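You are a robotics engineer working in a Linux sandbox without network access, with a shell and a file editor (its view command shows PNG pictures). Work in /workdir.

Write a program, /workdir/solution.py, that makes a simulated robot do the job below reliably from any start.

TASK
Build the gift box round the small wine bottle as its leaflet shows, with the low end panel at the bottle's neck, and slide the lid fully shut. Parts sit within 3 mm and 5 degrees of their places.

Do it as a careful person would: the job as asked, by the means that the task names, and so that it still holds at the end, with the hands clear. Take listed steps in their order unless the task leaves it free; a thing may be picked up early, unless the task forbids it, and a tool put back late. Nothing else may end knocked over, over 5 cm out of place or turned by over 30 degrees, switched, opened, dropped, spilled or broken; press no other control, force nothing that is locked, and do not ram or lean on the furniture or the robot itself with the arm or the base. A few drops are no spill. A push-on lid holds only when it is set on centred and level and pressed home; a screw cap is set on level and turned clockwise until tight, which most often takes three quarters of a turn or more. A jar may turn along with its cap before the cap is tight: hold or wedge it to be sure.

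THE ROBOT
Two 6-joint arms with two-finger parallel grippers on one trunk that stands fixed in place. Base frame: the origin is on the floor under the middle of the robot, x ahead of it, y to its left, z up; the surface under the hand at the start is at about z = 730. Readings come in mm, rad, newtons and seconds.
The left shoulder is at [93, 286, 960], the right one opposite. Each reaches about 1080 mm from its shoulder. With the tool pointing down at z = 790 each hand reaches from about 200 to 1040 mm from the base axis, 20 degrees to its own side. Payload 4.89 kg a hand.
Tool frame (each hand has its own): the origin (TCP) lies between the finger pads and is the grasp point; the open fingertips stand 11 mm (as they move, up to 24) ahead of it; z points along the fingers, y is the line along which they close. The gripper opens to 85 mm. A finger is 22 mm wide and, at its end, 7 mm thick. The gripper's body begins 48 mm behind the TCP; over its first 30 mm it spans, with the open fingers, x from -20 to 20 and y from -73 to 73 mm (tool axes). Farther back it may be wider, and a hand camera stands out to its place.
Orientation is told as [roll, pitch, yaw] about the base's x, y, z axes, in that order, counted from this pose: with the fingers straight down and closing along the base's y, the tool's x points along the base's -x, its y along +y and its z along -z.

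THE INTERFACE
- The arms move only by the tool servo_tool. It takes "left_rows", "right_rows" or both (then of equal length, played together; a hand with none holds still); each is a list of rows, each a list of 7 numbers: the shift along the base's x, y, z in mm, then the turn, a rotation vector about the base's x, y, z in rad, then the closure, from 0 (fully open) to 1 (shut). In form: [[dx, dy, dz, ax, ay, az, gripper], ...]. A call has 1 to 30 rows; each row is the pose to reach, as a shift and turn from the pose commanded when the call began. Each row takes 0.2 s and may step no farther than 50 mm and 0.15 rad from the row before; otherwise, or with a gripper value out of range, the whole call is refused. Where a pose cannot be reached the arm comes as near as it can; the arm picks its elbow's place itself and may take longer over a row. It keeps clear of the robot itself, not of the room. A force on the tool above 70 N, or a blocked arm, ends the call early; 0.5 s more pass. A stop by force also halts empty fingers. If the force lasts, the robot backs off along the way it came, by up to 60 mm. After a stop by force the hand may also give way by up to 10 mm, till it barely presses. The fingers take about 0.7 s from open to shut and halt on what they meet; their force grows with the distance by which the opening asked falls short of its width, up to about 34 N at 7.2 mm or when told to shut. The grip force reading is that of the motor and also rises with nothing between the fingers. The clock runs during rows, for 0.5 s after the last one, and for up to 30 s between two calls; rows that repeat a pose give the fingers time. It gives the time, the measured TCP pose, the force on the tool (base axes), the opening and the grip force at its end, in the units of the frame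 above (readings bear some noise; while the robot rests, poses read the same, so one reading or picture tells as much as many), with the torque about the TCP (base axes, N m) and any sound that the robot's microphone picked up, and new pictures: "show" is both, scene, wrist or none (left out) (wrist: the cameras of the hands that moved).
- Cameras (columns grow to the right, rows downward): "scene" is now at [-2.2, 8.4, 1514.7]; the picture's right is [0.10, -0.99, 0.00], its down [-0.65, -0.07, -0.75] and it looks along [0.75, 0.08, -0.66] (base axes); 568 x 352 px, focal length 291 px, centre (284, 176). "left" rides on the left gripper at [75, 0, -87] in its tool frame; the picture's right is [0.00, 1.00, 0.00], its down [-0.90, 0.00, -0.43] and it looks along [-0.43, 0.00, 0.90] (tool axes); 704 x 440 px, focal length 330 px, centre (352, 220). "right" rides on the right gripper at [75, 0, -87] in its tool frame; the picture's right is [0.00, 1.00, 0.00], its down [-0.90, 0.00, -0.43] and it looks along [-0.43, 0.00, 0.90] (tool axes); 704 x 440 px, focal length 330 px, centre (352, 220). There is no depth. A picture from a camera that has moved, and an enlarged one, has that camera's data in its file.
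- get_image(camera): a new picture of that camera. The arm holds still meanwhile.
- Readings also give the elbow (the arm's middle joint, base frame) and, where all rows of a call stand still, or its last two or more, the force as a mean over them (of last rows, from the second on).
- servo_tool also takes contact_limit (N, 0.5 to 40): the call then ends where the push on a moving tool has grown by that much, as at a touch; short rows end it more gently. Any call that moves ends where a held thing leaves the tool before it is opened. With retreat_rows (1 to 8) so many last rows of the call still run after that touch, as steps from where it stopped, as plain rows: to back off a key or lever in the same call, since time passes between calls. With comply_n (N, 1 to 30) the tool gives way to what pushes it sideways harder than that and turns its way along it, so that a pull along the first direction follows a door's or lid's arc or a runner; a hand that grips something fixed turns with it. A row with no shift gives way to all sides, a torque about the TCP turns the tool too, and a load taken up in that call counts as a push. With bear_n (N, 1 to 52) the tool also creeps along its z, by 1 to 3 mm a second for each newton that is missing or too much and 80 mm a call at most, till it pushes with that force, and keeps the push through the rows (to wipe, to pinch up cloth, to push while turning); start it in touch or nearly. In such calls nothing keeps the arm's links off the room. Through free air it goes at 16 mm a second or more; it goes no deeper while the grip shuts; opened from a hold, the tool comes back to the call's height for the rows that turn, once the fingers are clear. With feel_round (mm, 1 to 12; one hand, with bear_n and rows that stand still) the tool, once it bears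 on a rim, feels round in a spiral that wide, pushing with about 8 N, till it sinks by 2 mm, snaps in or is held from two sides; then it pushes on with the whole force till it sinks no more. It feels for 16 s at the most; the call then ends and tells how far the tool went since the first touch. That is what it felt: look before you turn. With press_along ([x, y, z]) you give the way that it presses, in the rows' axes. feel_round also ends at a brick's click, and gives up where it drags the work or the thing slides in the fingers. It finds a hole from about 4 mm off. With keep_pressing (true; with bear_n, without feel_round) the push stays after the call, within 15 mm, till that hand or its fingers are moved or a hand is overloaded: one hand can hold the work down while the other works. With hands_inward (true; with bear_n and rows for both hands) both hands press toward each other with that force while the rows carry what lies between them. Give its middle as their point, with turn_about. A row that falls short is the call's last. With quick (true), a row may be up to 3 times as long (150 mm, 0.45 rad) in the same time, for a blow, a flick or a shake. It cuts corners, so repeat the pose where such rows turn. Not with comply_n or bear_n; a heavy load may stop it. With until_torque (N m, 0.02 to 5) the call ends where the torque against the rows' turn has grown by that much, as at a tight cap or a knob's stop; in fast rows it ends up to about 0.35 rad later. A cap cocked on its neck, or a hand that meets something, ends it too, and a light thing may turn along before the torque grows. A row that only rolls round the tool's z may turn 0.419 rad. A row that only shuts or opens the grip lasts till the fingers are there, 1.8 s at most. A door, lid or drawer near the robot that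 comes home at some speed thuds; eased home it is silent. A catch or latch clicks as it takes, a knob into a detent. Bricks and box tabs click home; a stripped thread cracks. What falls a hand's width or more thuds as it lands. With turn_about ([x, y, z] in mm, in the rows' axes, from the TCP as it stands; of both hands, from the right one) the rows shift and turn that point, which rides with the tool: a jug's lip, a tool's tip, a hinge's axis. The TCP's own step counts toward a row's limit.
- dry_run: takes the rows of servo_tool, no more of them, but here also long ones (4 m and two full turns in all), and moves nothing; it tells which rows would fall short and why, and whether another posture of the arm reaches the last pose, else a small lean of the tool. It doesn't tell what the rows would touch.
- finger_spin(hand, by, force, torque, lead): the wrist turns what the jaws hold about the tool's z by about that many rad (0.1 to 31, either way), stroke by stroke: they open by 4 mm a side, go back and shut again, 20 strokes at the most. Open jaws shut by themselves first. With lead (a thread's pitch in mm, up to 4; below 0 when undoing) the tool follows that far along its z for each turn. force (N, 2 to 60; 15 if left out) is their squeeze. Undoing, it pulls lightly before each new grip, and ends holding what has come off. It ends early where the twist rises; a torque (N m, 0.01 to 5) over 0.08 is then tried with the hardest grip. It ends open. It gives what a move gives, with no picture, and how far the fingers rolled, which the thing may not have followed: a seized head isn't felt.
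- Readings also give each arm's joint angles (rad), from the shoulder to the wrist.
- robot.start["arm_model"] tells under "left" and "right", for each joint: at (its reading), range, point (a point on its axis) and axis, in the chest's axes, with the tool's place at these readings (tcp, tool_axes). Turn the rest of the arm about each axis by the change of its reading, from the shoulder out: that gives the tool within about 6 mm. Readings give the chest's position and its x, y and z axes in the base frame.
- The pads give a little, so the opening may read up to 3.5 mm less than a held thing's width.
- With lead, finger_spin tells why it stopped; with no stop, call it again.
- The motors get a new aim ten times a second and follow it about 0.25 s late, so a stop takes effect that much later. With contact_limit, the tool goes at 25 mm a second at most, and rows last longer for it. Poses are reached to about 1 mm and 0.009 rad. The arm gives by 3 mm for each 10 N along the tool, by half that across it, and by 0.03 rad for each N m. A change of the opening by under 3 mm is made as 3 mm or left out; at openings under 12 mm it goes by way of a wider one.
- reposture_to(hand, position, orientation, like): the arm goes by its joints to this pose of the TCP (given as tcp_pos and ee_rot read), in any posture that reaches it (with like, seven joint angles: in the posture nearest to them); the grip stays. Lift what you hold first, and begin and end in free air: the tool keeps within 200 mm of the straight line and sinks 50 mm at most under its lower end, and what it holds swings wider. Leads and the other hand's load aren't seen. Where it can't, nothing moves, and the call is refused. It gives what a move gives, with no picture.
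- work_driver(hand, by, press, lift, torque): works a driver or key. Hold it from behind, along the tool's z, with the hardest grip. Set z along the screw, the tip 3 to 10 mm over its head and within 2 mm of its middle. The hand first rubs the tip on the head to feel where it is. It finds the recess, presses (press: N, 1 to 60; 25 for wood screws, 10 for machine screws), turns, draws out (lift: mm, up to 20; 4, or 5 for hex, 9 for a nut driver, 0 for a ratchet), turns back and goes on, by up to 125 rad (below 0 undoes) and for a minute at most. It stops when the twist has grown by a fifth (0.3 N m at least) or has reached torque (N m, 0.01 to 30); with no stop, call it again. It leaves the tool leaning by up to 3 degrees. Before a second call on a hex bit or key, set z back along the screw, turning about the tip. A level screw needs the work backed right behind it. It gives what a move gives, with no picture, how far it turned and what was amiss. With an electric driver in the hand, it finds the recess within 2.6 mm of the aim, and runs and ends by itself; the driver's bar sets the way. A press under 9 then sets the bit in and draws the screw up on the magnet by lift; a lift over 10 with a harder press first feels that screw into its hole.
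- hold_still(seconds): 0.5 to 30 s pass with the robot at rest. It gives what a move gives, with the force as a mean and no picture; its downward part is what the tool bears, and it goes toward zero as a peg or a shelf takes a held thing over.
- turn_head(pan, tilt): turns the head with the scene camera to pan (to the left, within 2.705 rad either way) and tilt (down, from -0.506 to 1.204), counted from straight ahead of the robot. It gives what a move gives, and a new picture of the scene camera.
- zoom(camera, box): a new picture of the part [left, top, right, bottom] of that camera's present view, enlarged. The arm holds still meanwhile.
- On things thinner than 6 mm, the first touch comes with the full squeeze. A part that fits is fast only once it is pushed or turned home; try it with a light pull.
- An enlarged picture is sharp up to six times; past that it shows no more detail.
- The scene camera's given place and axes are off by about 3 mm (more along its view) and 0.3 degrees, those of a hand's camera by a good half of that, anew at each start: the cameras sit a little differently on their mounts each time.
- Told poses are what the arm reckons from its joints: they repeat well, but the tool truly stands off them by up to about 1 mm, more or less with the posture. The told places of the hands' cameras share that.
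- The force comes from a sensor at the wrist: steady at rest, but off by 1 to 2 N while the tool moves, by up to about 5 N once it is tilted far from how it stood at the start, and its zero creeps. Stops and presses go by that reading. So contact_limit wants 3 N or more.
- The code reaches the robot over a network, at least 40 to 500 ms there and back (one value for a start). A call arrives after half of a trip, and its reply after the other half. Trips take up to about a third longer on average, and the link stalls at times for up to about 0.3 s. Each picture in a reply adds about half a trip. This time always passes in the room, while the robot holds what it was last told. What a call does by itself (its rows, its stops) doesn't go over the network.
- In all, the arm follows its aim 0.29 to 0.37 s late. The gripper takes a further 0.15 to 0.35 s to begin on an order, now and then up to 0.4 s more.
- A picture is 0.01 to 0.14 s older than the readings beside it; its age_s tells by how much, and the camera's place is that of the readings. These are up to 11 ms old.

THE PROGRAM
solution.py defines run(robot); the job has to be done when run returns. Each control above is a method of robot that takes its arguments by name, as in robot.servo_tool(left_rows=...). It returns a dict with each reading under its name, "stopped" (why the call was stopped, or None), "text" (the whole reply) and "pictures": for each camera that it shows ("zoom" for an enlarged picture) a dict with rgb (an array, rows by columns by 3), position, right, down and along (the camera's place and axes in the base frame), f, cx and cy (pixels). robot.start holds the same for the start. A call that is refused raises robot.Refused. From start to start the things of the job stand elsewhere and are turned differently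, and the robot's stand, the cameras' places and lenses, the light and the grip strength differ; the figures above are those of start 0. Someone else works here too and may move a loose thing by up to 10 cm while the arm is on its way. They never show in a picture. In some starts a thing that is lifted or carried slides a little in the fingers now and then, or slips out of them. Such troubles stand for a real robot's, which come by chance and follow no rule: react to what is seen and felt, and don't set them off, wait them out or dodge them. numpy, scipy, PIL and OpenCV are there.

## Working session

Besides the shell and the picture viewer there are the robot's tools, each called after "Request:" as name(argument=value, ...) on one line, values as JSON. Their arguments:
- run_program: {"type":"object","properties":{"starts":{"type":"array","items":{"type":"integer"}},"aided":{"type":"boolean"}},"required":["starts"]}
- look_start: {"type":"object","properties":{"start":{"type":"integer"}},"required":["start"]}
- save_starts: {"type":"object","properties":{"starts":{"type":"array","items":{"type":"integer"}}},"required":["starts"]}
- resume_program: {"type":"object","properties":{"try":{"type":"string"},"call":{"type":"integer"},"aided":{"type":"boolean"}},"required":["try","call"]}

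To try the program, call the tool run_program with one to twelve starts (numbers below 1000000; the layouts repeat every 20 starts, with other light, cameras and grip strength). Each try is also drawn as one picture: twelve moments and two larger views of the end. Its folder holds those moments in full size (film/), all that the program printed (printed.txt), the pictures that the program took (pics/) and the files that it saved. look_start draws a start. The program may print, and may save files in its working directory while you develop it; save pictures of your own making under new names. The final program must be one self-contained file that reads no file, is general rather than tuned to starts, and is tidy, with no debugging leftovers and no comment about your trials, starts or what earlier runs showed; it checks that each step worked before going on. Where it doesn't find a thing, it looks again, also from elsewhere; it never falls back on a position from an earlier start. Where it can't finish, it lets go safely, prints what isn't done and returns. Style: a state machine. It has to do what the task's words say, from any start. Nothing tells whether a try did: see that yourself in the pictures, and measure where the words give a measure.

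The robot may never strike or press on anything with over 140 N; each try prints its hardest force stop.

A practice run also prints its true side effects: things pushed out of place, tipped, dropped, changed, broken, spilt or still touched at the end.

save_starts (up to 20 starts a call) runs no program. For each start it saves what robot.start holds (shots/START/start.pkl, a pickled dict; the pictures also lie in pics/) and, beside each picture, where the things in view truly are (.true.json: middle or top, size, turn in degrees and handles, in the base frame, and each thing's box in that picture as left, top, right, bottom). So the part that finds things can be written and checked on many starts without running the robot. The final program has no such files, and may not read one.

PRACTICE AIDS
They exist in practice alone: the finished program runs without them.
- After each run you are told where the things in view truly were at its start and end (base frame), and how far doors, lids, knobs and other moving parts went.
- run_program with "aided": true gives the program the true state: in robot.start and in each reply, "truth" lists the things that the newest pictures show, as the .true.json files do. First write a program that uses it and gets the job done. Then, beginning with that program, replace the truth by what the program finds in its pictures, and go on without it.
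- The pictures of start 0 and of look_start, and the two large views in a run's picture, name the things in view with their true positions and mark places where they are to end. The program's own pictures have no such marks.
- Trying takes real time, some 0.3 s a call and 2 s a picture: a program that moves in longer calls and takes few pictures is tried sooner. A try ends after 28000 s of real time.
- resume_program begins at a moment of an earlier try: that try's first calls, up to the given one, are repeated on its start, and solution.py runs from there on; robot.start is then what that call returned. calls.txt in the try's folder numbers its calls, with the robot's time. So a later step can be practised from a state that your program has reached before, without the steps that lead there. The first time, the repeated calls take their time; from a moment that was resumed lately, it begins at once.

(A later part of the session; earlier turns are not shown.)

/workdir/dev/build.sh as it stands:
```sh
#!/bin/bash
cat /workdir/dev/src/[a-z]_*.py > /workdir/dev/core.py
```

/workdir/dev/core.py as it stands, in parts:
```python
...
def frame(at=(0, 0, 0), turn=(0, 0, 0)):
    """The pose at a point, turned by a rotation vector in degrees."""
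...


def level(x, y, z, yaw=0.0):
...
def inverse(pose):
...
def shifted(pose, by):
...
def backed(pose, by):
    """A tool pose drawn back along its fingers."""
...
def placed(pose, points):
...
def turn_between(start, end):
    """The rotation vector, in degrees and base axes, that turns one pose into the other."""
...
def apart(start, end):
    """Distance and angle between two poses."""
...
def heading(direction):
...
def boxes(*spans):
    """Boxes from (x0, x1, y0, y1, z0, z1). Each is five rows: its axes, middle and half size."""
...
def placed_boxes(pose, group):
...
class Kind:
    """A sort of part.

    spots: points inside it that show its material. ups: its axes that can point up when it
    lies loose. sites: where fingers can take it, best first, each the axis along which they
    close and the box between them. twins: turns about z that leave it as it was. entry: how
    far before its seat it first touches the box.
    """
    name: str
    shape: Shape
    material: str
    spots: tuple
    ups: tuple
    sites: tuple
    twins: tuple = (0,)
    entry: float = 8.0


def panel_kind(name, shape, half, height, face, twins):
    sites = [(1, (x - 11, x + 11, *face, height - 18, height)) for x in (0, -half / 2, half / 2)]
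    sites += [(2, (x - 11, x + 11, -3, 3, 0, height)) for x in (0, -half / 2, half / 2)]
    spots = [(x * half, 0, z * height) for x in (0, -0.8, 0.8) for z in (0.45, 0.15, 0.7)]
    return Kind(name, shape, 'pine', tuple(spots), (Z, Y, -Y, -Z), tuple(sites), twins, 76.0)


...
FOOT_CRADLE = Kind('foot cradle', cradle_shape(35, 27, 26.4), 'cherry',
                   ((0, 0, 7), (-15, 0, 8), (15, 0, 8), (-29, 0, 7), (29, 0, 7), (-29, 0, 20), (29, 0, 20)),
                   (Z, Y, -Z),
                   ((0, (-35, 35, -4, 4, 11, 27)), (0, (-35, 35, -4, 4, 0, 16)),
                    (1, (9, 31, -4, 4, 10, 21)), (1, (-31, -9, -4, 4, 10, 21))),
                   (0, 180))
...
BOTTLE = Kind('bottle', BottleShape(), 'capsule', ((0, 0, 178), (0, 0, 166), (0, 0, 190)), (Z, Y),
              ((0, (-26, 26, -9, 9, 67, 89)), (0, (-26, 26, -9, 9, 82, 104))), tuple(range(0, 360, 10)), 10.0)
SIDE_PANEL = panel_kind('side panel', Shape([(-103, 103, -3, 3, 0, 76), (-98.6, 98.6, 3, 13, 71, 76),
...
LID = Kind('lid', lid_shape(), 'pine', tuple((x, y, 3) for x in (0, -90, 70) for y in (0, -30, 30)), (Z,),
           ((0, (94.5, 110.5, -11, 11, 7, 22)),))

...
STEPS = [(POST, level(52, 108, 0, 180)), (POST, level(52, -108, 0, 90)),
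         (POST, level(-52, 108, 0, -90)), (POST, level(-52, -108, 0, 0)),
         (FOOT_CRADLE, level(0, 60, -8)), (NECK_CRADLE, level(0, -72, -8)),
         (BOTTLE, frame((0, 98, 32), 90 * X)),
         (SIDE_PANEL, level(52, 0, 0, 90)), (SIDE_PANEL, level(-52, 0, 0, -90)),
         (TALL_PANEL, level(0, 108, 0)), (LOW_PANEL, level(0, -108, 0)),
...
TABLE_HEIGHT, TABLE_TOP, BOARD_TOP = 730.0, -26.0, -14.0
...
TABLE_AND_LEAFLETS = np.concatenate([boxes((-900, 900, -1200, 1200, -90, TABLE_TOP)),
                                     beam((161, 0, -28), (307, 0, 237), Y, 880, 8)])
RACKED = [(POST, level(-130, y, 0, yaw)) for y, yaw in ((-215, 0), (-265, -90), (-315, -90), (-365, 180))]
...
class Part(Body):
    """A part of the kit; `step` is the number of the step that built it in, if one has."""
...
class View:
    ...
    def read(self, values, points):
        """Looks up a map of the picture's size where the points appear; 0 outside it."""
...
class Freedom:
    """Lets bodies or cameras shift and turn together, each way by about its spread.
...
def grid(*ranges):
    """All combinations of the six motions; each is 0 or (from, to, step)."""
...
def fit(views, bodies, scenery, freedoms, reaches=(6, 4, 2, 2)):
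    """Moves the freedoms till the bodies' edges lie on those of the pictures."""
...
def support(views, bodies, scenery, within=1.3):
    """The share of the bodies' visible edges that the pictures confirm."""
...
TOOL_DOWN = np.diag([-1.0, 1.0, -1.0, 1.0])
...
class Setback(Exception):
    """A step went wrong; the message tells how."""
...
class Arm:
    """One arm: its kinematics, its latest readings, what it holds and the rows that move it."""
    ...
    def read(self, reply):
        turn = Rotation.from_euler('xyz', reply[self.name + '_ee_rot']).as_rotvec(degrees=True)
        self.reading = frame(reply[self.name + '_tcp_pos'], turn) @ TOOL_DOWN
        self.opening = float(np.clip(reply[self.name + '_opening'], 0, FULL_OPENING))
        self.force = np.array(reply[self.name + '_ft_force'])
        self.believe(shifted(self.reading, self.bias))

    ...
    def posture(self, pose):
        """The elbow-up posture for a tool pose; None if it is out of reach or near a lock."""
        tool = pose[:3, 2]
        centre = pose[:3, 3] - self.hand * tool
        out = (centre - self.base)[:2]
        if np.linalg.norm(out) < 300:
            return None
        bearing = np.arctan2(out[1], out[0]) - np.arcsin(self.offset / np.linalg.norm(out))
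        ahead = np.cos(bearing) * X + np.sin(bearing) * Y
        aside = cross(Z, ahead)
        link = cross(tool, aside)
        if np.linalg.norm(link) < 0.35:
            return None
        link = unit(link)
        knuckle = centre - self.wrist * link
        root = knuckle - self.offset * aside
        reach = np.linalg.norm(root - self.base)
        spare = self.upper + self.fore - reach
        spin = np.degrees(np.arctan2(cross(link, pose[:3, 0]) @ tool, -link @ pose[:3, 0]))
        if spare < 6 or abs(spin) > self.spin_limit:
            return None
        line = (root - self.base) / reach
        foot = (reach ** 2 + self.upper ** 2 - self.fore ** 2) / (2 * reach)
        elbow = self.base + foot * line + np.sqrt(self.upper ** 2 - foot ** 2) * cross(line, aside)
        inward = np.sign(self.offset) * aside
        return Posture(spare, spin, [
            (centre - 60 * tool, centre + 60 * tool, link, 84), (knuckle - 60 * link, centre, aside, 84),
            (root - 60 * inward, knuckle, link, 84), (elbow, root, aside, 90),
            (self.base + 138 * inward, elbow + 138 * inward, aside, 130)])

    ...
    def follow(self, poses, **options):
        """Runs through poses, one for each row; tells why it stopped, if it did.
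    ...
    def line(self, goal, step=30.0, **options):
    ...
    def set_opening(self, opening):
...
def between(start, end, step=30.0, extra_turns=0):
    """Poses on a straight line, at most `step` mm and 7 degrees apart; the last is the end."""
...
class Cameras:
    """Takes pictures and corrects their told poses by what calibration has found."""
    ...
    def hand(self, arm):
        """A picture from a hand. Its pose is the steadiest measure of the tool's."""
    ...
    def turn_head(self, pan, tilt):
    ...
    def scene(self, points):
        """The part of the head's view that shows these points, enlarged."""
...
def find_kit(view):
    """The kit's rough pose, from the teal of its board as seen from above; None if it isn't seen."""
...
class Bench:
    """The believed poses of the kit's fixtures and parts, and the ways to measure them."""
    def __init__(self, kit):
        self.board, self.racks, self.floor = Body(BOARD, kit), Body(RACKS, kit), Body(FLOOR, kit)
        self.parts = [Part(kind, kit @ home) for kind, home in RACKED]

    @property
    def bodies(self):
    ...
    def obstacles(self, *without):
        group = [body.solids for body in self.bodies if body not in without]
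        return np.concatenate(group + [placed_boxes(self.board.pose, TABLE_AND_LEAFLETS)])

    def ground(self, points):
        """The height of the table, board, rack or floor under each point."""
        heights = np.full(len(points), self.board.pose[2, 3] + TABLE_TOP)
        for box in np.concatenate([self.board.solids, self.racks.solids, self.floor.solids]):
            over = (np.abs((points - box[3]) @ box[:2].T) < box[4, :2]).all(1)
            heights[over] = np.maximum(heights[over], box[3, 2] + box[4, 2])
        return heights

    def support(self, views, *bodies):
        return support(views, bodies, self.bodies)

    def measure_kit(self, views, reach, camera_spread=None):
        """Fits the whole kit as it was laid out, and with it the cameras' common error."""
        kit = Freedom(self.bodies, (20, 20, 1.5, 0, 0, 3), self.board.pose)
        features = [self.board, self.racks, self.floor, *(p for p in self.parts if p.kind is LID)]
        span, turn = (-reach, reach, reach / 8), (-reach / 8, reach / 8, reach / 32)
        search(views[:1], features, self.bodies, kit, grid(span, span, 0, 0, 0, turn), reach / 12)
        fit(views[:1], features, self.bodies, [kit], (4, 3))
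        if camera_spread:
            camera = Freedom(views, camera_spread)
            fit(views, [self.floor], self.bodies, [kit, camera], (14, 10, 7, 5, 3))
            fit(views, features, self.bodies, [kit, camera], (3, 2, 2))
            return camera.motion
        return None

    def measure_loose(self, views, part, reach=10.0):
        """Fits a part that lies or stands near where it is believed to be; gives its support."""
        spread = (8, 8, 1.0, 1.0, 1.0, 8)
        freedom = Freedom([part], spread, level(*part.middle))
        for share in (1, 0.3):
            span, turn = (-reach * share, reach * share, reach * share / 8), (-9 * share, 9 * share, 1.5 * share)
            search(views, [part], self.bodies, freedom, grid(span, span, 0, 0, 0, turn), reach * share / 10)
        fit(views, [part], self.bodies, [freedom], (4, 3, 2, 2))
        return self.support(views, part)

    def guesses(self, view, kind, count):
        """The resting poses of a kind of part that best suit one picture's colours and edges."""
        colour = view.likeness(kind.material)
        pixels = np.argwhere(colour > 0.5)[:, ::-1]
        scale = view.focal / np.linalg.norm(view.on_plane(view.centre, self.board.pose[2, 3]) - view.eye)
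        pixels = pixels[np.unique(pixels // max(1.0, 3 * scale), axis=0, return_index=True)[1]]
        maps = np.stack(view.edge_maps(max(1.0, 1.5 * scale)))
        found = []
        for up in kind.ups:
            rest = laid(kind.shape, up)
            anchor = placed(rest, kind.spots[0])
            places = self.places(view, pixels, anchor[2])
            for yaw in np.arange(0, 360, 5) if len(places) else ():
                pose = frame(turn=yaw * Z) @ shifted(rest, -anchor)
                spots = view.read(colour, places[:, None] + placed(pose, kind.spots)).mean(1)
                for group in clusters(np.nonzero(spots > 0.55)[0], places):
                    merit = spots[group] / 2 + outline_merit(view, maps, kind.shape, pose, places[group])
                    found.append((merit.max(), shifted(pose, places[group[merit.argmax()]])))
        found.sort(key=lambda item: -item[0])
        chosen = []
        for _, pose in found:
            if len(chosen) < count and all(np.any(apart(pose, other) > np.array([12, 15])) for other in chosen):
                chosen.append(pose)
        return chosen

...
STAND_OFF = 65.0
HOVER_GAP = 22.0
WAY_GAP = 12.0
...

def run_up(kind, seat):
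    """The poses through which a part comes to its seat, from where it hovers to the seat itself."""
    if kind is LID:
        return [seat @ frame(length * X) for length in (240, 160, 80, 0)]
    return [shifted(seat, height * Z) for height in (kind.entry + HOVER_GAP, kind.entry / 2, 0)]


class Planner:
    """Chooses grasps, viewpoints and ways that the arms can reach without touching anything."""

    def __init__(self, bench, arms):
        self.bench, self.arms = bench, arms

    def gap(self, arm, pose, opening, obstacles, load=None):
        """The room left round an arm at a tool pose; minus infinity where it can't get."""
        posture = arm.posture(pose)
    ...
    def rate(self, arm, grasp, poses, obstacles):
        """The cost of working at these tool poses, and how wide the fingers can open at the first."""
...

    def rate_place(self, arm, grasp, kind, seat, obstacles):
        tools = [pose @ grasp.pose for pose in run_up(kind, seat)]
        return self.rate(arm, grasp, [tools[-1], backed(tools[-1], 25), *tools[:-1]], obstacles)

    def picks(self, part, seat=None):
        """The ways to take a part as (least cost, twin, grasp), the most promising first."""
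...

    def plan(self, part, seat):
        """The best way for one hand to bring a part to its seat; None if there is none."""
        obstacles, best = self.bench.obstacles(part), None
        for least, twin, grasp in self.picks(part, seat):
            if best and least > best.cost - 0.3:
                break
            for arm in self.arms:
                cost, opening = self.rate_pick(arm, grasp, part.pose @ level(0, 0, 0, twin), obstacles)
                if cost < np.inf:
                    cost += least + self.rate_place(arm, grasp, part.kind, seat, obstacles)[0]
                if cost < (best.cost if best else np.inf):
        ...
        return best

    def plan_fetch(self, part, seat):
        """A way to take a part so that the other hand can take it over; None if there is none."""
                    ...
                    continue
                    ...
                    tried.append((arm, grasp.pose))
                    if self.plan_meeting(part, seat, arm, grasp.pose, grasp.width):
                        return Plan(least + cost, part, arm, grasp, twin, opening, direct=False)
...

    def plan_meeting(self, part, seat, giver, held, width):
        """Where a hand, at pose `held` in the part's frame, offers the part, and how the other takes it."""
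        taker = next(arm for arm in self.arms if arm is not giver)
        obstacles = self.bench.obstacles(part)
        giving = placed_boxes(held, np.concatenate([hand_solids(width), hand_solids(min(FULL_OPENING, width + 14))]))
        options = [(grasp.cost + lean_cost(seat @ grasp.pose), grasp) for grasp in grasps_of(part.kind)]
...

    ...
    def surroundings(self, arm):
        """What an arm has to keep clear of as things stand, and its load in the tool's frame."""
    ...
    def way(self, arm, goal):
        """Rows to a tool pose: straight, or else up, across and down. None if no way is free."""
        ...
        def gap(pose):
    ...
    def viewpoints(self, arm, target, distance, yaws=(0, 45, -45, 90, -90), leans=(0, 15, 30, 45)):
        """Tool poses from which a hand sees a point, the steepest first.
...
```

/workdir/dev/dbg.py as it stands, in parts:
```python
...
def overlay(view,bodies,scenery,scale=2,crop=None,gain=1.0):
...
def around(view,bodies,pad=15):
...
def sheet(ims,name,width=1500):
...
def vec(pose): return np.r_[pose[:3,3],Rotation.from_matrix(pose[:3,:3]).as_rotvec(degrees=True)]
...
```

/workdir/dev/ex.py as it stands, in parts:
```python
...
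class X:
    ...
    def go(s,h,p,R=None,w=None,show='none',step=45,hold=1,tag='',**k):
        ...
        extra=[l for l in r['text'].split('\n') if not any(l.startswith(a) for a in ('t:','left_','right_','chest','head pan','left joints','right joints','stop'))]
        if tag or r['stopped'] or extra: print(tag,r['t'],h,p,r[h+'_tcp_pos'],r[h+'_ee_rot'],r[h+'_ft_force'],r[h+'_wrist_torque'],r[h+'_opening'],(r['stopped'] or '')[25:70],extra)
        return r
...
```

```bash
cd /workdir/dev; python - <<'E'
s=open('src/b_models.py').read()
s=s.replace('''close and the box between them. twins: turns about z that leave it as it was. entry: how
    far before its seat it first touches the box.
    """''','''close and the box between them. twins: turns about z that leave it as it was. entries: how
    far before its seat it meets the box, each time anew. way_out: the floor's direction from
    which it comes.
    """''')
s=s.replace("    entry: float = 8.0\n","    entries: tuple = (8.0,)\n    way_out: tuple = (0, 0, 1)\n")
s=s.replace("twins, 76.0)","twins, (76.0,))").replace("tuple(range(0, 360, 10)), 10.0)","tuple(range(0, 360, 10)), (10.0,))")
s=s.replace("((0, (94.5, 110.5, -11, 11, 7, 22)),))","((0, (94.5, 110.5, -11, 11, 7, 22)),), (0,), (222.0, 212.0, 204.0, 6.0), (0, -1, 0))")
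open('src/b_models.py','w').write(s)

s=open('src/f_planner.py').read()
old=s[s.index("def run_up("):s.index("class Planner:")]
s=s.replace(old,"")
s=s.replace('''    def rate_place(self, arm, grasp, kind, seat, obstacles):
        tools = [pose @ grasp.pose for pose in run_up(kind, seat)]
        return self.rate(arm, grasp, [tools[-1], backed(tools[-1], 25), *tools[:-1]], obstacles)
''','''    def rate_place(self, arm, grasp, step, obstacles):
        entry = STEPS[step][0].entries[0]
        tools = [self.bench.seat(step, short) @ grasp.pose for short in (0, entry / 2, entry + HOVER_GAP)]
        return self.rate(arm, grasp, [tools[0], backed(tools[0], 25), *tools[1:]], obstacles)
''')
s=s.replace('''    def plan(self, part, seat):
        """The best way for one hand to bring a part to its seat; None if there is none."""''','''    def plan(self, part, step):
        """The best way for one hand to bring a part to its seat; None if there is none."""''')
s=s.replace("self.picks(part, seat):","self.picks(part, self.bench.seat(step)):")
s=s.replace("grasp, part.kind, seat, obstacles)","grasp, step, obstacles)")
s=s.replace("def plan_fetch(self, part, seat):","def plan_fetch(self, part, step):").replace("self.plan_meeting(part, seat,","self.plan_meeting(part, step,").replace("def plan_meeting(self, part, seat,","def plan_meeting(self, part, step,")
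s=s.replace("        obstacles = self.bench.obstacles(part)\n        giving","        obstacles, seat = self.bench.obstacles(part), self.bench.seat(step)\n        giving")
open('src/f_planner.py','w').write(s)

s=open('src/e_bench.py').read()
s=s.replace('''        self.parts = [Part(kind, kit @ home) for kind, home in RACKED]
''','''        self.parts = [Part(kind, kit @ home) for kind, home in RACKED]
        self.missing = [(BOTTLE, placed(kit, (50, -450, 0))), (FOOT_CRADLE, placed(kit, (0, 300, 0)))]
''')
s=s.replace('''        group = [body.solids for body in self.bodies if body not in without]
        return np.concatenate(group + [placed_boxes(self.board.pose, TABLE_AND_LEAFLETS)])
''','''        group = [body.solids for body in self.bodies if body not in without]
        group += [placed_boxes(frame(near), boxes((-200, 200, -200, 200, -100, 180)))
                  for kind, near in self.missing if kind is BOTTLE and near[2] == self.board.pose[2, 3]]
        return np.concatenate(group + [placed_boxes(self.board.pose, TABLE_AND_LEAFLETS)])

    def seat(self, step, short=0.0):
        """The pose of a step's part in the box, or `short` mm before it gets there."""
        kind, seat = STEPS[step]
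        return self.floor.pose @ shifted(seat, short * np.array(kind.way_out))

    def lose(self, part):
        """Notes that a part is no longer where it was believed to be."""
        self.parts.remove(part)
        self.missing.append((part.kind, part.middle))
''').replace(" and near[2] == self.board.pose[2, 3]]","]").replace("placed_boxes(frame(near), boxes((-200, 200, -200, 200, -100, 180)))","boxes((near[0] - 120, near[0] + 120, near[1] - 120, near[1] + 120, 0, TABLE_HEIGHT + 210))")
s=s.replace('''    def guesses(''','''    def measure_box(self, views):
        """Fits the floor, which lies loose on the board, with all that is built on it."""
        x, y = self.floor.pose[:2, 3]
        self.floor.pose = level(x, y, self.board.pose[2, 3], heading(self.floor.pose[:3, 0]))
        for part in self.box[1:]:
            part.pose = self.seat(part.step)
        features = [body for body in self.box if body.shape is not BOTTLE.shape]
        box = Freedom(self.box, (4, 4, 0.5, 0.1, 0.1, 2), self.floor.pose)
        for reach in (4, 30):
            span, turn = (-reach, reach, min(2, reach / 8)), (-reach / 4, reach / 4, reach / 24)
            search(views, features, self.bodies, box, grid(span, span, 0, 0, 0, turn), reach / 20)
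            head = Freedom(views[1:], (0.7, 0.7, 0.7, 0.01, 0.01, 0.05))
            fit(views, features, self.bodies, [box, head], (4, 3, 2))
            confirmed = self.support(views, *features)
            if confirmed > 0.5:
                break
        return confirmed

    def measure_held(self, views, arm):
        """Fits a held part, which can slide and turn between the pads; gives its support."""
        part = arm.load
        slip = Freedom([part], (8, 0.7, 8, 0.7, 8, 0.7), arm.pose @ frame(10 * Z))
        for reach, turn in ((14, 14), (5, 5), (2, 2)):
            span = (-reach, reach, reach / 8)
            search(views, [part], self.bodies, slip, grid(span, 0, span, 0, (-turn, turn, turn / 8), 0), reach / 10)
        fit(views, [part], self.bodies, [slip], (4, 3, 2, 2))
        arm.carry(part)
        return self.support(views, part)

    def measure_seated(self, views, part):
        """Fits a part that has been let go at its seat; gives its support."""
        freedom = Freedom([part], (2, 2, 3, 2, 2, 2), level(*part.middle))
        span = (-3, 3, 1)
        search(views, [part], self.bodies, freedom, grid(span, span, (-4, 8, 1), 0, 0, 0))
        fit(views, [part], self.bodies, [freedom], (4, 3, 2, 2))
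        return self.support(views, part)

    def guesses(''')
s=s.replace("spread = (8, 8, 1.0, 1.0, 1.0, 8)","spread = (8, 8, 0.3, 0.7, 0.7, 8)")
open('src/e_bench.py','w').write(s)
E
cat > src/g_job.py <<'E'
# ---------------------------------------------------------------------------- the job

SEEN = 0.5
MOST_SETBACKS = 8


class Job:
    """A state machine: each state is a method that does its work and returns the next state."""

    def __init__(self, robot):
        self.arms = [Arm(robot, 'left'), Arm(robot, 'right')]
        self.cameras = Cameras(robot, self.arms)
        self.bench = self.planner = self.plan = None
        self.step = 0
        self.short = 0.0
        self.setbacks = [0] * (len(STEPS) + 1)

    def run(self):
        state = self.survey
        while state:
            try:
                state = state()
            except Setback as setback:
                print('Setback:', setback)
                self.setbacks[self.step] += 1
                state = self.recover if self.setbacks[self.step] <= MOST_SETBACKS else None

    # ------------------------------------------------------------------------ shared moves

    def other(self, arm):
        return self.arms[arm is self.arms[0]]

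    def parking(self, arm):
        return level(*(arm.base + (470, arm.side * 230, 110)), arm.side * 25) @ TOOL_DOWN

    def check_load(self, arm):
        """Raises a setback if the fingers have lost what they held."""
        if arm.load and arm.opening < self.plan.grasp.width - 4:
            part = arm.load
            arm.carry(None)
            self.bench.lose(part)
            raise Setback('the %s has slipped out of the fingers' % part.kind.name)

    def travel(self, arm, goal):
        rows = self.planner.way(arm, goal)
        if rows is None:
            raise Setback('no way is free for the %s arm' % arm.name)
        stopped = arm.follow(rows)
        self.check_load(arm)
        if stopped:
            raise Setback(stopped)

    def park(self, arm):
        if apart(arm.pose, self.parking(arm))[0] > 5:
            self.travel(arm, self.parking(arm))

    def withdraw(self, arm, most=STAND_OFF):
        """Draws an empty hand back along its fingers, as far as there is room."""
        obstacles = self.bench.obstacles()
        for back in (most, 45, 25):
            if self.planner.gap(arm, backed(arm.pose, back), arm.opening, obstacles) > 0:
                break
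        arm.line(backed(arm.pose, back), 12.0)

    def look(self, arm, target, distance, **choices):
        """A hand's picture of a point, from the first viewpoint that it can get to."""
        for pose in self.planner.viewpoints(arm, target, distance, **choices):
            if self.planner.way(arm, pose):
                self.travel(arm, pose)
                return [self.cameras.hand(arm)]
        return []

    def look_at_box(self, arm):
        """Pictures of the box and the part at work, from its hand and from the head."""
        points = np.concatenate([self.bench.floor.corners, self.plan.part.corners])
        views = [self.cameras.hand(arm), self.cameras.scene(points)]
        if self.bench.measure_box(views) < SEEN:
            raise Setback('the box is not where it was')
        return views

    def look_over_table(self):
        corners_of = [[(-200, y - 230, TABLE_TOP), (150, y + 230, 170)] for y in (0, -450, 400)]
        return [self.cameras.scene(placed(self.bench.board.pose, points)) for points in corners_of]

    def find_missing(self, views, least):
        for kind, near in list(self.bench.missing):
            part, confirmed = self.bench.locate(views, kind)
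            if confirmed > least:
                self.bench.parts.append(part)
                self.bench.missing = [item for item in self.bench.missing if item[1] is not near]

    # ------------------------------------------------------------------------ states

    def survey(self):
        """Moves the hands aside and finds the kit with the head's camera."""
        for arm in self.arms:
            above = shifted(arm.pose, (self.parking(arm)[2, 3] - arm.pose[2, 3]) * Z)
            arm.follow(between(arm.pose, above) + between(above, self.parking(arm), 45.0))
        for pan, tilt in ((0.0, 0.75), (0.5, 0.75), (-0.5, 0.75), (0.0, 1.1)):
            self.cameras.turn_head(pan, tilt)
            kit = find_kit(self.cameras.overview)
            if kit is not None:
                self.bench = Bench(kit)
                self.planner = Planner(self.bench, self.arms)
                return self.calibrate
        raise Setback('the kit is not to be seen')

    def calibrate(self):
        """Finds each camera's error on its mount, from pictures of the kit."""
        bench, cameras = self.bench, self.cameras
        overview = self.look_over_table()
        bench.measure_kit(overview, 24.0)
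        places = []
        for arm in self.arms:
            middle = bench.board.pose[:3, 3]
            views = self.look(arm, middle, 270)
            views += self.look(arm, middle, 270, yaws=(75, 60)) + self.look(arm, middle, 270, yaws=(-75, -60))
            views += self.look(arm, middle + arm.side * 150 * Y, 340, leans=(15, 30, 45))
            self.park(arm)
            cameras.mounts[arm.name] = bench.measure_kit(views, 12.0, (3, 3, 4, 0.4, 0.4, 0.4))
            if bench.support(views, bench.floor) < 0.7:
                raise Setback('the floor is not clear in the pictures')
            places.append(bench.board.pose[:3, 3])
        cameras.shifts['left'] = places[1] - places[0]
        cameras.mounts['scene'] = bench.measure_head(overview)
        self.find_missing(overview, 0.6)
        return self.choose

    def choose(self):
        """Takes up the first step of the leaflet that isn't done, and plans it."""
        built = {part.step for part in self.bench.parts}
        self.step = min(set(range(len(STEPS) + 1)) - built)
        if self.bench.missing:
            return self.search
        if self.step == len(STEPS):
            return self.finish
        kind = STEPS[self.step][0]
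        parts = [part for part in self.bench.parts if part.kind is kind and part.step is None]
        for make_plan in (self.planner.plan, self.planner.plan_fetch):
            plans = [plan for plan in (make_plan(part, self.step) for part in parts) if plan]
            if plans:
                self.plan = min(plans, key=lambda plan: plan.cost)
                self.plan.part.pose = self.plan.part.pose @ level(0, 0, 0, self.plan.twin)
                self.park(self.other(self.plan.arm))
                return self.approach
        raise Setback('no grasp suits the %s' % kind.name)

    def search(self):
        """Looks for a missing part, first with the head, then with the hands from above."""
        kind, near = self.bench.missing[0]
        count = len(self.bench.missing)
        for arm in self.arms:
            self.park(arm)
        self.find_missing([self.cameras.scene(near * (1, 1, 0) + [(-150, -150, 730), (150, 150, 900)])], 0.6)
        spots = placed(self.bench.board.pose, list(itertools.product((-110, 100), range(-500, 501, 200), (0,))))
        for spot in sorted(spots, key=lambda spot: np.linalg.norm(spot - near)):
            if len(self.bench.missing) < count:
                return self.choose
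            arm = min(self.arms, key=lambda arm: np.linalg.norm(arm.base - spot))
            self.park(self.other(arm))
            self.find_missing(self.look(arm, spot, 330), 0.6)
        raise Setback('the %s is not to be found' % kind.name)

    def approach(self):
        """Brings the open hand before the part and looks where exactly it is now."""
        plan, arm, part = self.plan, self.plan.arm, self.plan.part
        arm.asked = plan.opening
        self.travel(arm, backed(part.pose @ plan.grasp.pose, STAND_OFF))
        views, expected = [self.cameras.hand(arm)], part.pose
        if self.other(arm).load:
            self.bench.measure_offered(views, part)
        elif self.bench.measure_loose(views, part) < SEEN:
            part.pose = expected
            self.bench.lose(part)
            self.find_missing(views, 0.6)
            return self.choose
        distance, angle = apart(expected, part.pose)
        return self.grip if distance < 8 and angle < 8 or self.other(arm).load else self.choose

    def grip(self):
        """Feels its way to the part, shuts the fingers and checks their opening."""
        plan, arm, part = self.plan, self.plan.arm, self.plan.part
        tool = part.pose @ plan.grasp.pose
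        near = backed(tool, 6)
        arm.follow(between(arm.pose, backed(tool, 45), 10.0) + between(backed(tool, 45), near, 5.0)
                   + between(near, tool, 2.0), contact_limit=8)
        if apart(arm.pose, tool)[0] < 3:
            arm.set_opening(0)
            if abs(arm.opening + 1 - plan.grasp.width) < 3:
                part.pose = tool @ inverse(plan.grasp.pose)
                arm.carry(part)
                return self.take_over if self.other(arm).load else self.lift
            arm.set_opening(plan.opening)
        self.withdraw(arm)
        raise Setback('the fingers have missed the %s' % part.kind.name)

    def lift(self):
        """Draws the part straight up, till it is clear of its neighbours."""
        arm = self.plan.arm
        obstacles, load = self.planner.surroundings(arm)
        height = 30
        while height < 110 and self.planner.gap(arm, shifted(arm.pose, height * Z), arm.opening, obstacles, load) < WAY_GAP \
                and arm.posture(shifted(arm.pose, (height + 10) * Z)):
            height += 10
        stopped = arm.line(shifted(arm.pose, height * Z), 5.0, contact_limit=15)
        self.check_load(arm)
        if stopped:
            raise Setback('the %s does not come free' % arm.load.kind.name)
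        return self.carry if self.plan.direct else self.offer

    def offer(self):
        """Holds the part out to the other hand, which can take it as the box needs."""
        arm, part = self.plan.arm, self.plan.part
        for _ in range(2):
            meeting = self.planner.plan_meeting(part, self.step, arm, inverse(arm.hold), self.plan.grasp.width)
            if meeting is None:
                raise Setback('the hands cannot pass the %s' % part.kind.name)
            self.travel(arm, meeting[0])
            believed = part.pose
            self.bench.measure_held([self.cameras.hand(arm), self.cameras.scene(part.corners)], arm)
            if np.all(apart(believed, part.pose) < np.array([2.5, 5])):
                break
        self.plan = meeting[1]
        return self.approach

    def take_over(self):
        giver = self.other(self.plan.arm)
        giver.carry(None)
        giver.set_opening(giver.opening + 14)
        self.withdraw(giver)
        self.park(giver)
        return self.carry

    def carry(self):
        """Brings the part to a short way before where it enters the box."""
        arm = self.plan.arm
        self.short = self.plan.part.kind.entries[0] + HOVER_GAP
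        self.travel(arm, self.bench.seat(self.step, self.short) @ inverse(arm.hold))
        return self.align

    def align(self):
        """Measures the box and the part in the fingers, and lines the one up with the other."""
        arm, part = self.plan.arm, self.plan.part
        for _ in range(3):
            if self.bench.measure_held(self.look_at_box(arm), arm) < SEEN - 0.1:
                raise Setback('the %s is not clear in the pictures' % part.kind.name)
            goal = self.bench.seat(self.step, self.short) @ inverse(arm.hold)
            distance, angle = apart(arm.pose, goal)
            arm.line(goal, 5.0, contact_limit=6)
            self.check_load(arm)
            if distance < 4 and angle < 2.5:
                break
        return self.insert

    def insert(self):
        """Moves the part in, slowly wherever it meets the box anew, and stops at any resistance."""
        arm, kind = self.plan.arm, self.plan.part.kind
        pauses = [short for short in (kind.entries[0] - 35, 25) if 20 < short < self.short - 5 and kind is LID]
        end = pauses[0] if pauses else -0.4
        shorts = [self.short]
        while shorts[-1] > end:
            slow = any(-4 < shorts[-1] - entry < 8 for entry in (*kind.entries, 0))
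            shorts.append(max(end, shorts[-1] - (2 if slow else 5)))
        stopped = arm.follow([self.bench.seat(self.step, short) @ inverse(arm.hold) for short in shorts[1:]],
                             contact_limit=4 if kind is LID else 7)
        self.check_load(arm)
        self.short = (arm.load.middle - placed(self.bench.seat(self.step), kind.shape.middle)) @ (
            self.bench.floor.pose[:3, :3] @ kind.way_out)
        if self.short < 2:
            return self.release
        if not stopped:
            return self.align
        raise Setback('the %s sticks %.0f mm before its seat' % (kind.name, self.short))

    def release(self):
        arm = self.plan.arm
        wider = 20 if self.plan.part.kind is BOTTLE else 10
        arm.carry(None)
        arm.set_opening(self.plan.grasp.width + wider)
        self.withdraw(arm)
        return self.inspect

    def inspect(self):
        """Checks that the part sits at its seat."""
        part = self.plan.part
        confirmed = self.bench.measure_seated(self.look_at_box(self.plan.arm), part)
        seat = self.bench.seat(self.step)
        distance = np.linalg.norm(part.middle - placed(seat, part.shape.middle))
        if confirmed < SEEN - 0.1 or distance > 2.4 or apart(part.pose, seat)[1] > 4:
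            raise Setback('the %s does not sit right' % part.kind.name)
        part.step, part.pose = self.step, seat
        return self.choose

    def recover(self):
        """Goes on from a setback: a held part is drawn back and lined up anew."""
        if self.bench is None:
            return self.survey
        arm = self.plan.arm if self.plan else None
        if arm and arm.load:
            kind = arm.load.kind
            back = kind.entries[0] + HOVER_GAP - self.short
            arm.line(shifted(arm.pose, back * self.bench.floor.pose[:3, :3] @ kind.way_out), 5.0, contact_limit=10)
            self.check_load(arm)
            self.short += back
            return self.align
        return self.choose

    def finish(self):
        for arm in self.arms:
            self.park(arm)
        print('The gift box is built and its lid is shut.')


def run(robot):
    Job(robot).run()
E
python - <<'E'
s=open('/workdir/dev/src/e_bench.py').read()
s=s.replace('''    def measure_loose(''','''    def measure_head(self, views):
        """The error of the head's camera, once the kit's pose is known."""
        camera = Freedom(views, (3, 3, 5, 0.3, 0.3, 0.3))
        span = (-0.9, 0.9, 0.06)
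        search(views, self.bodies, self.bodies, camera, grid(0, 0, 0, span, span, 0), 1.5)
        fit(views, self.bodies, self.bodies, [camera], (5, 4, 3, 2, 2))
        return camera.motion

    def measure_loose(''')
s=s.replace('''    def measure_seated(''','''    def measure_offered(self, views, part):
        """Fits a part that the other hand holds out."""
        freedom = Freedom([part], (2, 2, 2, 1, 1, 1), level(*part.middle))
        span = (-4, 4, 0.5)
        search(views, [part], self.bodies, freedom, grid(span, span, span, 0, 0, 0))
        fit(views, [part], self.bodies, [freedom], (4, 3, 2, 2))
        return self.support(views, part)

    def measure_seated(''')
open('/workdir/dev/src/e_bench.py','w').write(s)
E
bash build.sh
cat > logged.py <<'E'
"""dev only: logs states and measurements, saves overlays and checkpoints"""
import sys,pickle,time,os,copy; sys.path.insert(0,'/workdir/dev')
import core
from dbg import *
np.set_printoptions(precision=1,suppress=True,linewidth=200)
LOG=[];N=[0]
def log(*a):
    with open('log.txt','a') as f: print(*a,file=f)
class Tap:
    def __init__(s,r): s.r=r;s.start=r.start;s.Refused=r.Refused;s.n=0;s.t=0;s.truth=None
    def __getattr__(s,k):
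        f=getattr(s.r,k)
        def g(**kw):
            out=f(**kw);s.n+=1;s.t=out.get('t',s.t)
            if out.get('truth'): s.truth=out['truth']
            if out.get('stopped') or 'heard' in out['text'] or 'out of reach' in out['text']:
                log('   !',s.n,str(out.get('stopped'))[:70],[l[:80] for l in out['text'].split('\n') if 'heard' in l or 'reach' in l])
            if 'contact_limit' in kw:
                a='left' if 'left_rows' in kw else 'right';log('     f',np.array(out[a+'_ft_force']),np.array(out[a+'_wrist_torque'])*100)
            return out
        return g
def keep(tag,views,bodies,bench):
    N[0]+=1
    ims=[]
    for v in views:
        c=around(v,bodies[:1],25);sc=min(3,max(1,420/max(c[2]-c[0],c[3]-c[1],1)))
        ims.append(overlay(v,bodies,bench.bodies,sc,c,1.5))
    try: sheet(ims,f'm{N[0]:03d}_{tag}.jpg',sum(i.shape[1]+4 for i in ims))
    except Exception as e: log('sheet',e)
def dump(tag,views,args,bench):
    vs=[]
    for v in views:
        w=copy.copy(v);w.image=cv2.imencode('.png',np.clip(v.image+.5,0,255).astype(np.uint8))[1];vs.append(w)
    B=[(b.kind.name if hasattr(b,'kind') else None,b.pose,getattr(b,'step',None)) for b in bench.bodies]
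    pickle.dump((vs,B,args),open(f'm{N[0]+1:03d}_{tag}.pkl','wb'))
def wrap(name,pick):
    f=getattr(Bench,name)
    def g(self,views,*a,**k):
        if getattr(self,'quiet',0): return f(self,views,*a,**k)
        body=pick(self,*a);before=body.pose;mid=body.middle
        dump(name[8:],views,(self.bodies.index(body) if body in self.bodies else None,a[0].pose if name=='measure_held' else None),self) if name!='measure_box' else None
        t=time.time();r=f(self,views,*a,**k)
        sup=[round(self.support([v],body),2) for v in views]
        if name!='measure_box': keep(name[8:],views,[body]+[b for b in self.box if b is not body],self)
        log('  ',N[0],name[8:],'d',body.middle-mid,turn_between(before,body.pose),'sup',sup,round(r,2) if np.isscalar(r) else vec(r)*[1,1,1,10,10,10] if r is not None else '','at',body.middle,f'{time.time()-t:.1f}s')
        return r
    setattr(Bench,name,g)
for n,p in (('measure_kit',lambda s,*a:s.floor),('measure_head',lambda s,*a:s.floor),('measure_box',lambda s:s.floor),('measure_loose',lambda s,p,*a:p),('measure_seated',lambda s,p:p),('measure_offered',lambda s,p:p),('measure_held',lambda s,a:a.load)): wrap(n,p)
_loc=Bench.locate
def locate(self,views,kind,*a):
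    dump('locate',views,kind.name,self)
    self.quiet=1;t=time.time();r=_loc(self,views,kind,*a);self.quiet=0
    if r[0]: keep('locate',views,[r[0]],self)
    else: N[0]+=1
    log('  ',N[0],'locate',kind.name,r[0] and (r[0].middle,r[0].pose[:3,2],heading(r[0].pose[:3,0]).round()),round(r[1],2),f'{time.time()-t:.1f}s');return r
Bench.locate=locate
STATES='survey calibrate choose search approach grip lift offer take_over carry align insert release inspect recover finish review give_up put_down nudge'.split()
def run(robot,stop=None):
    tap=Tap(robot);job=Job(tap);t0=time.time()
    def w(n):
        f=getattr(job,n)
        def g():
            if stop and stop(job,n): return None
            log(f'{n} step {job.step} call {tap.n} t {tap.t:.0f} real {time.time()-t0:.0f}')
            try: r=f()
            except Setback as e: log('  SETBACK',e);raise
            if n=='choose' and r.__name__=='approach':
                p=job.plan;log('   plan',p.part.kind.name,p.arm.name,'cost',round(p.cost,1),p.grasp.pose[:3,3],p.grasp.pose[:3,2],'w',p.grasp.width,p.opening,p.direct)
            if n=='insert': log('   short',round(job.short,1))
            if n=='grip': log('   opening',job.plan.arm.opening)
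            if n=='inspect': pass
            return r
        g.__name__=n;setattr(job,n,g)
    for n in STATES:
        if hasattr(job,n): w(n)
    job.run();print('setbacks',job.setbacks,'real',round(time.time()-t0))
E
cat > ../solution.py <<'E'
import sys; sys.path.insert(0,'/workdir/dev')
import logged
def run(robot):
    logged.run(robot,lambda job,n:n=='choose' and any(p.step==1 for p in job.bench.parts) or sum(job.setbacks)>1)
E
```

```text
(no output)
```

Request:
run_program(starts=[1])

```text
start 1: the program ran to its end; ended at 135 s after 61 calls; force stops 0; side effects: none; picture: runs/013_start1/film.png
truly, at the start (base frame, mm): grooved walnut corner post middle [605.0, -95.0, 790.0], turned 0.0 degrees; grooved walnut corner post middle [605.0, -145.0, 790.0], turned -90.0 degrees; grooved walnut corner post middle [605.0, -195.0, 790.0], turned -90.0 degrees; grooved walnut corner post middle [605.0, -245.0, 790.0], turned -180.0 degrees; railed side panel middle [736.0, 420.0, 785.0], turned -90.0 degrees; railed side panel middle [791.0, 420.0, 785.0], turned -90.0 degrees; tall end panel middle [675.0, 356.0, 785.0], turned -90.0 degrees; low end panel middle [675.0, 484.0, 779.0], turned -90.0 degrees; bottle neck cradle middle [620.0, 356.0, 766.0], turned -90.0 degrees; bottle foot cradle middle [548.0, 511.0, 744.0], turned 97.0 degrees; small wine bottle middle [808.0, -300.0, 840.0], turned 78.0 degrees; small sliding lid middle [715.0, -166.0, 769.0], turned -90.0 degrees; teal kit board middle [720.0, 120.0, 748.0], turned -90.0 degrees; gift box leaflet middle [989.0, 345.0, 863.0], turned -90.0 degrees; mortised gift box floor middle [735.0, 120.0, 749.0], turned -90.0 degrees; ice pail leaflet middle [989.0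, -105.0, 863.0], turned -90.0 degrees
truly, at the end (base frame, mm): grooved walnut corner post middle [787.0, 228.0, 790.0], turned 179.0 degrees; grooved walnut corner post middle [605.0, -145.0, 790.0], turned -90.0 degrees; grooved walnut corner post middle [605.0, -195.0, 790.0], turned -90.0 degrees; grooved walnut corner post middle [787.0, 12.0, 790.0], turned 90.0 degrees; railed side panel middle [736.0, 420.0, 785.0], turned -90.0 degrees; railed side panel middle [791.0, 420.0, 785.0], turned -90.0 degrees; tall end panel middle [675.0, 356.0, 785.0], turned -90.0 degrees; low end panel middle [675.0, 484.0, 779.0], turned -90.0 degrees; bottle neck cradle middle [620.0, 356.0, 766.0], turned -90.0 degrees; bottle foot cradle middle [548.0, 511.0, 744.0], turned 97.0 degrees; small sliding lid middle [715.0, -166.0, 769.0], turned -90.0 degrees; mortised gift box floor middle [735.0, 120.0, 749.0], turned -90.0 degrees; teal kit board middle [720.0, 120.0, 748.0], turned -90.0 degrees; ice pail leaflet middle [989.0, -105.0, 863.0], turned -90.0 degrees; gift box leaflet middle [989.0, 345.0, 863.0], turned -90.0 degrees
Setback: the corner post sticks 3 mm before its seat
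Setback: the corner post does not sit right
setbacks [1, 1, 0, 0, 0, 0, 0, 0, 0, 0, 0, 0, 0] real 91
```

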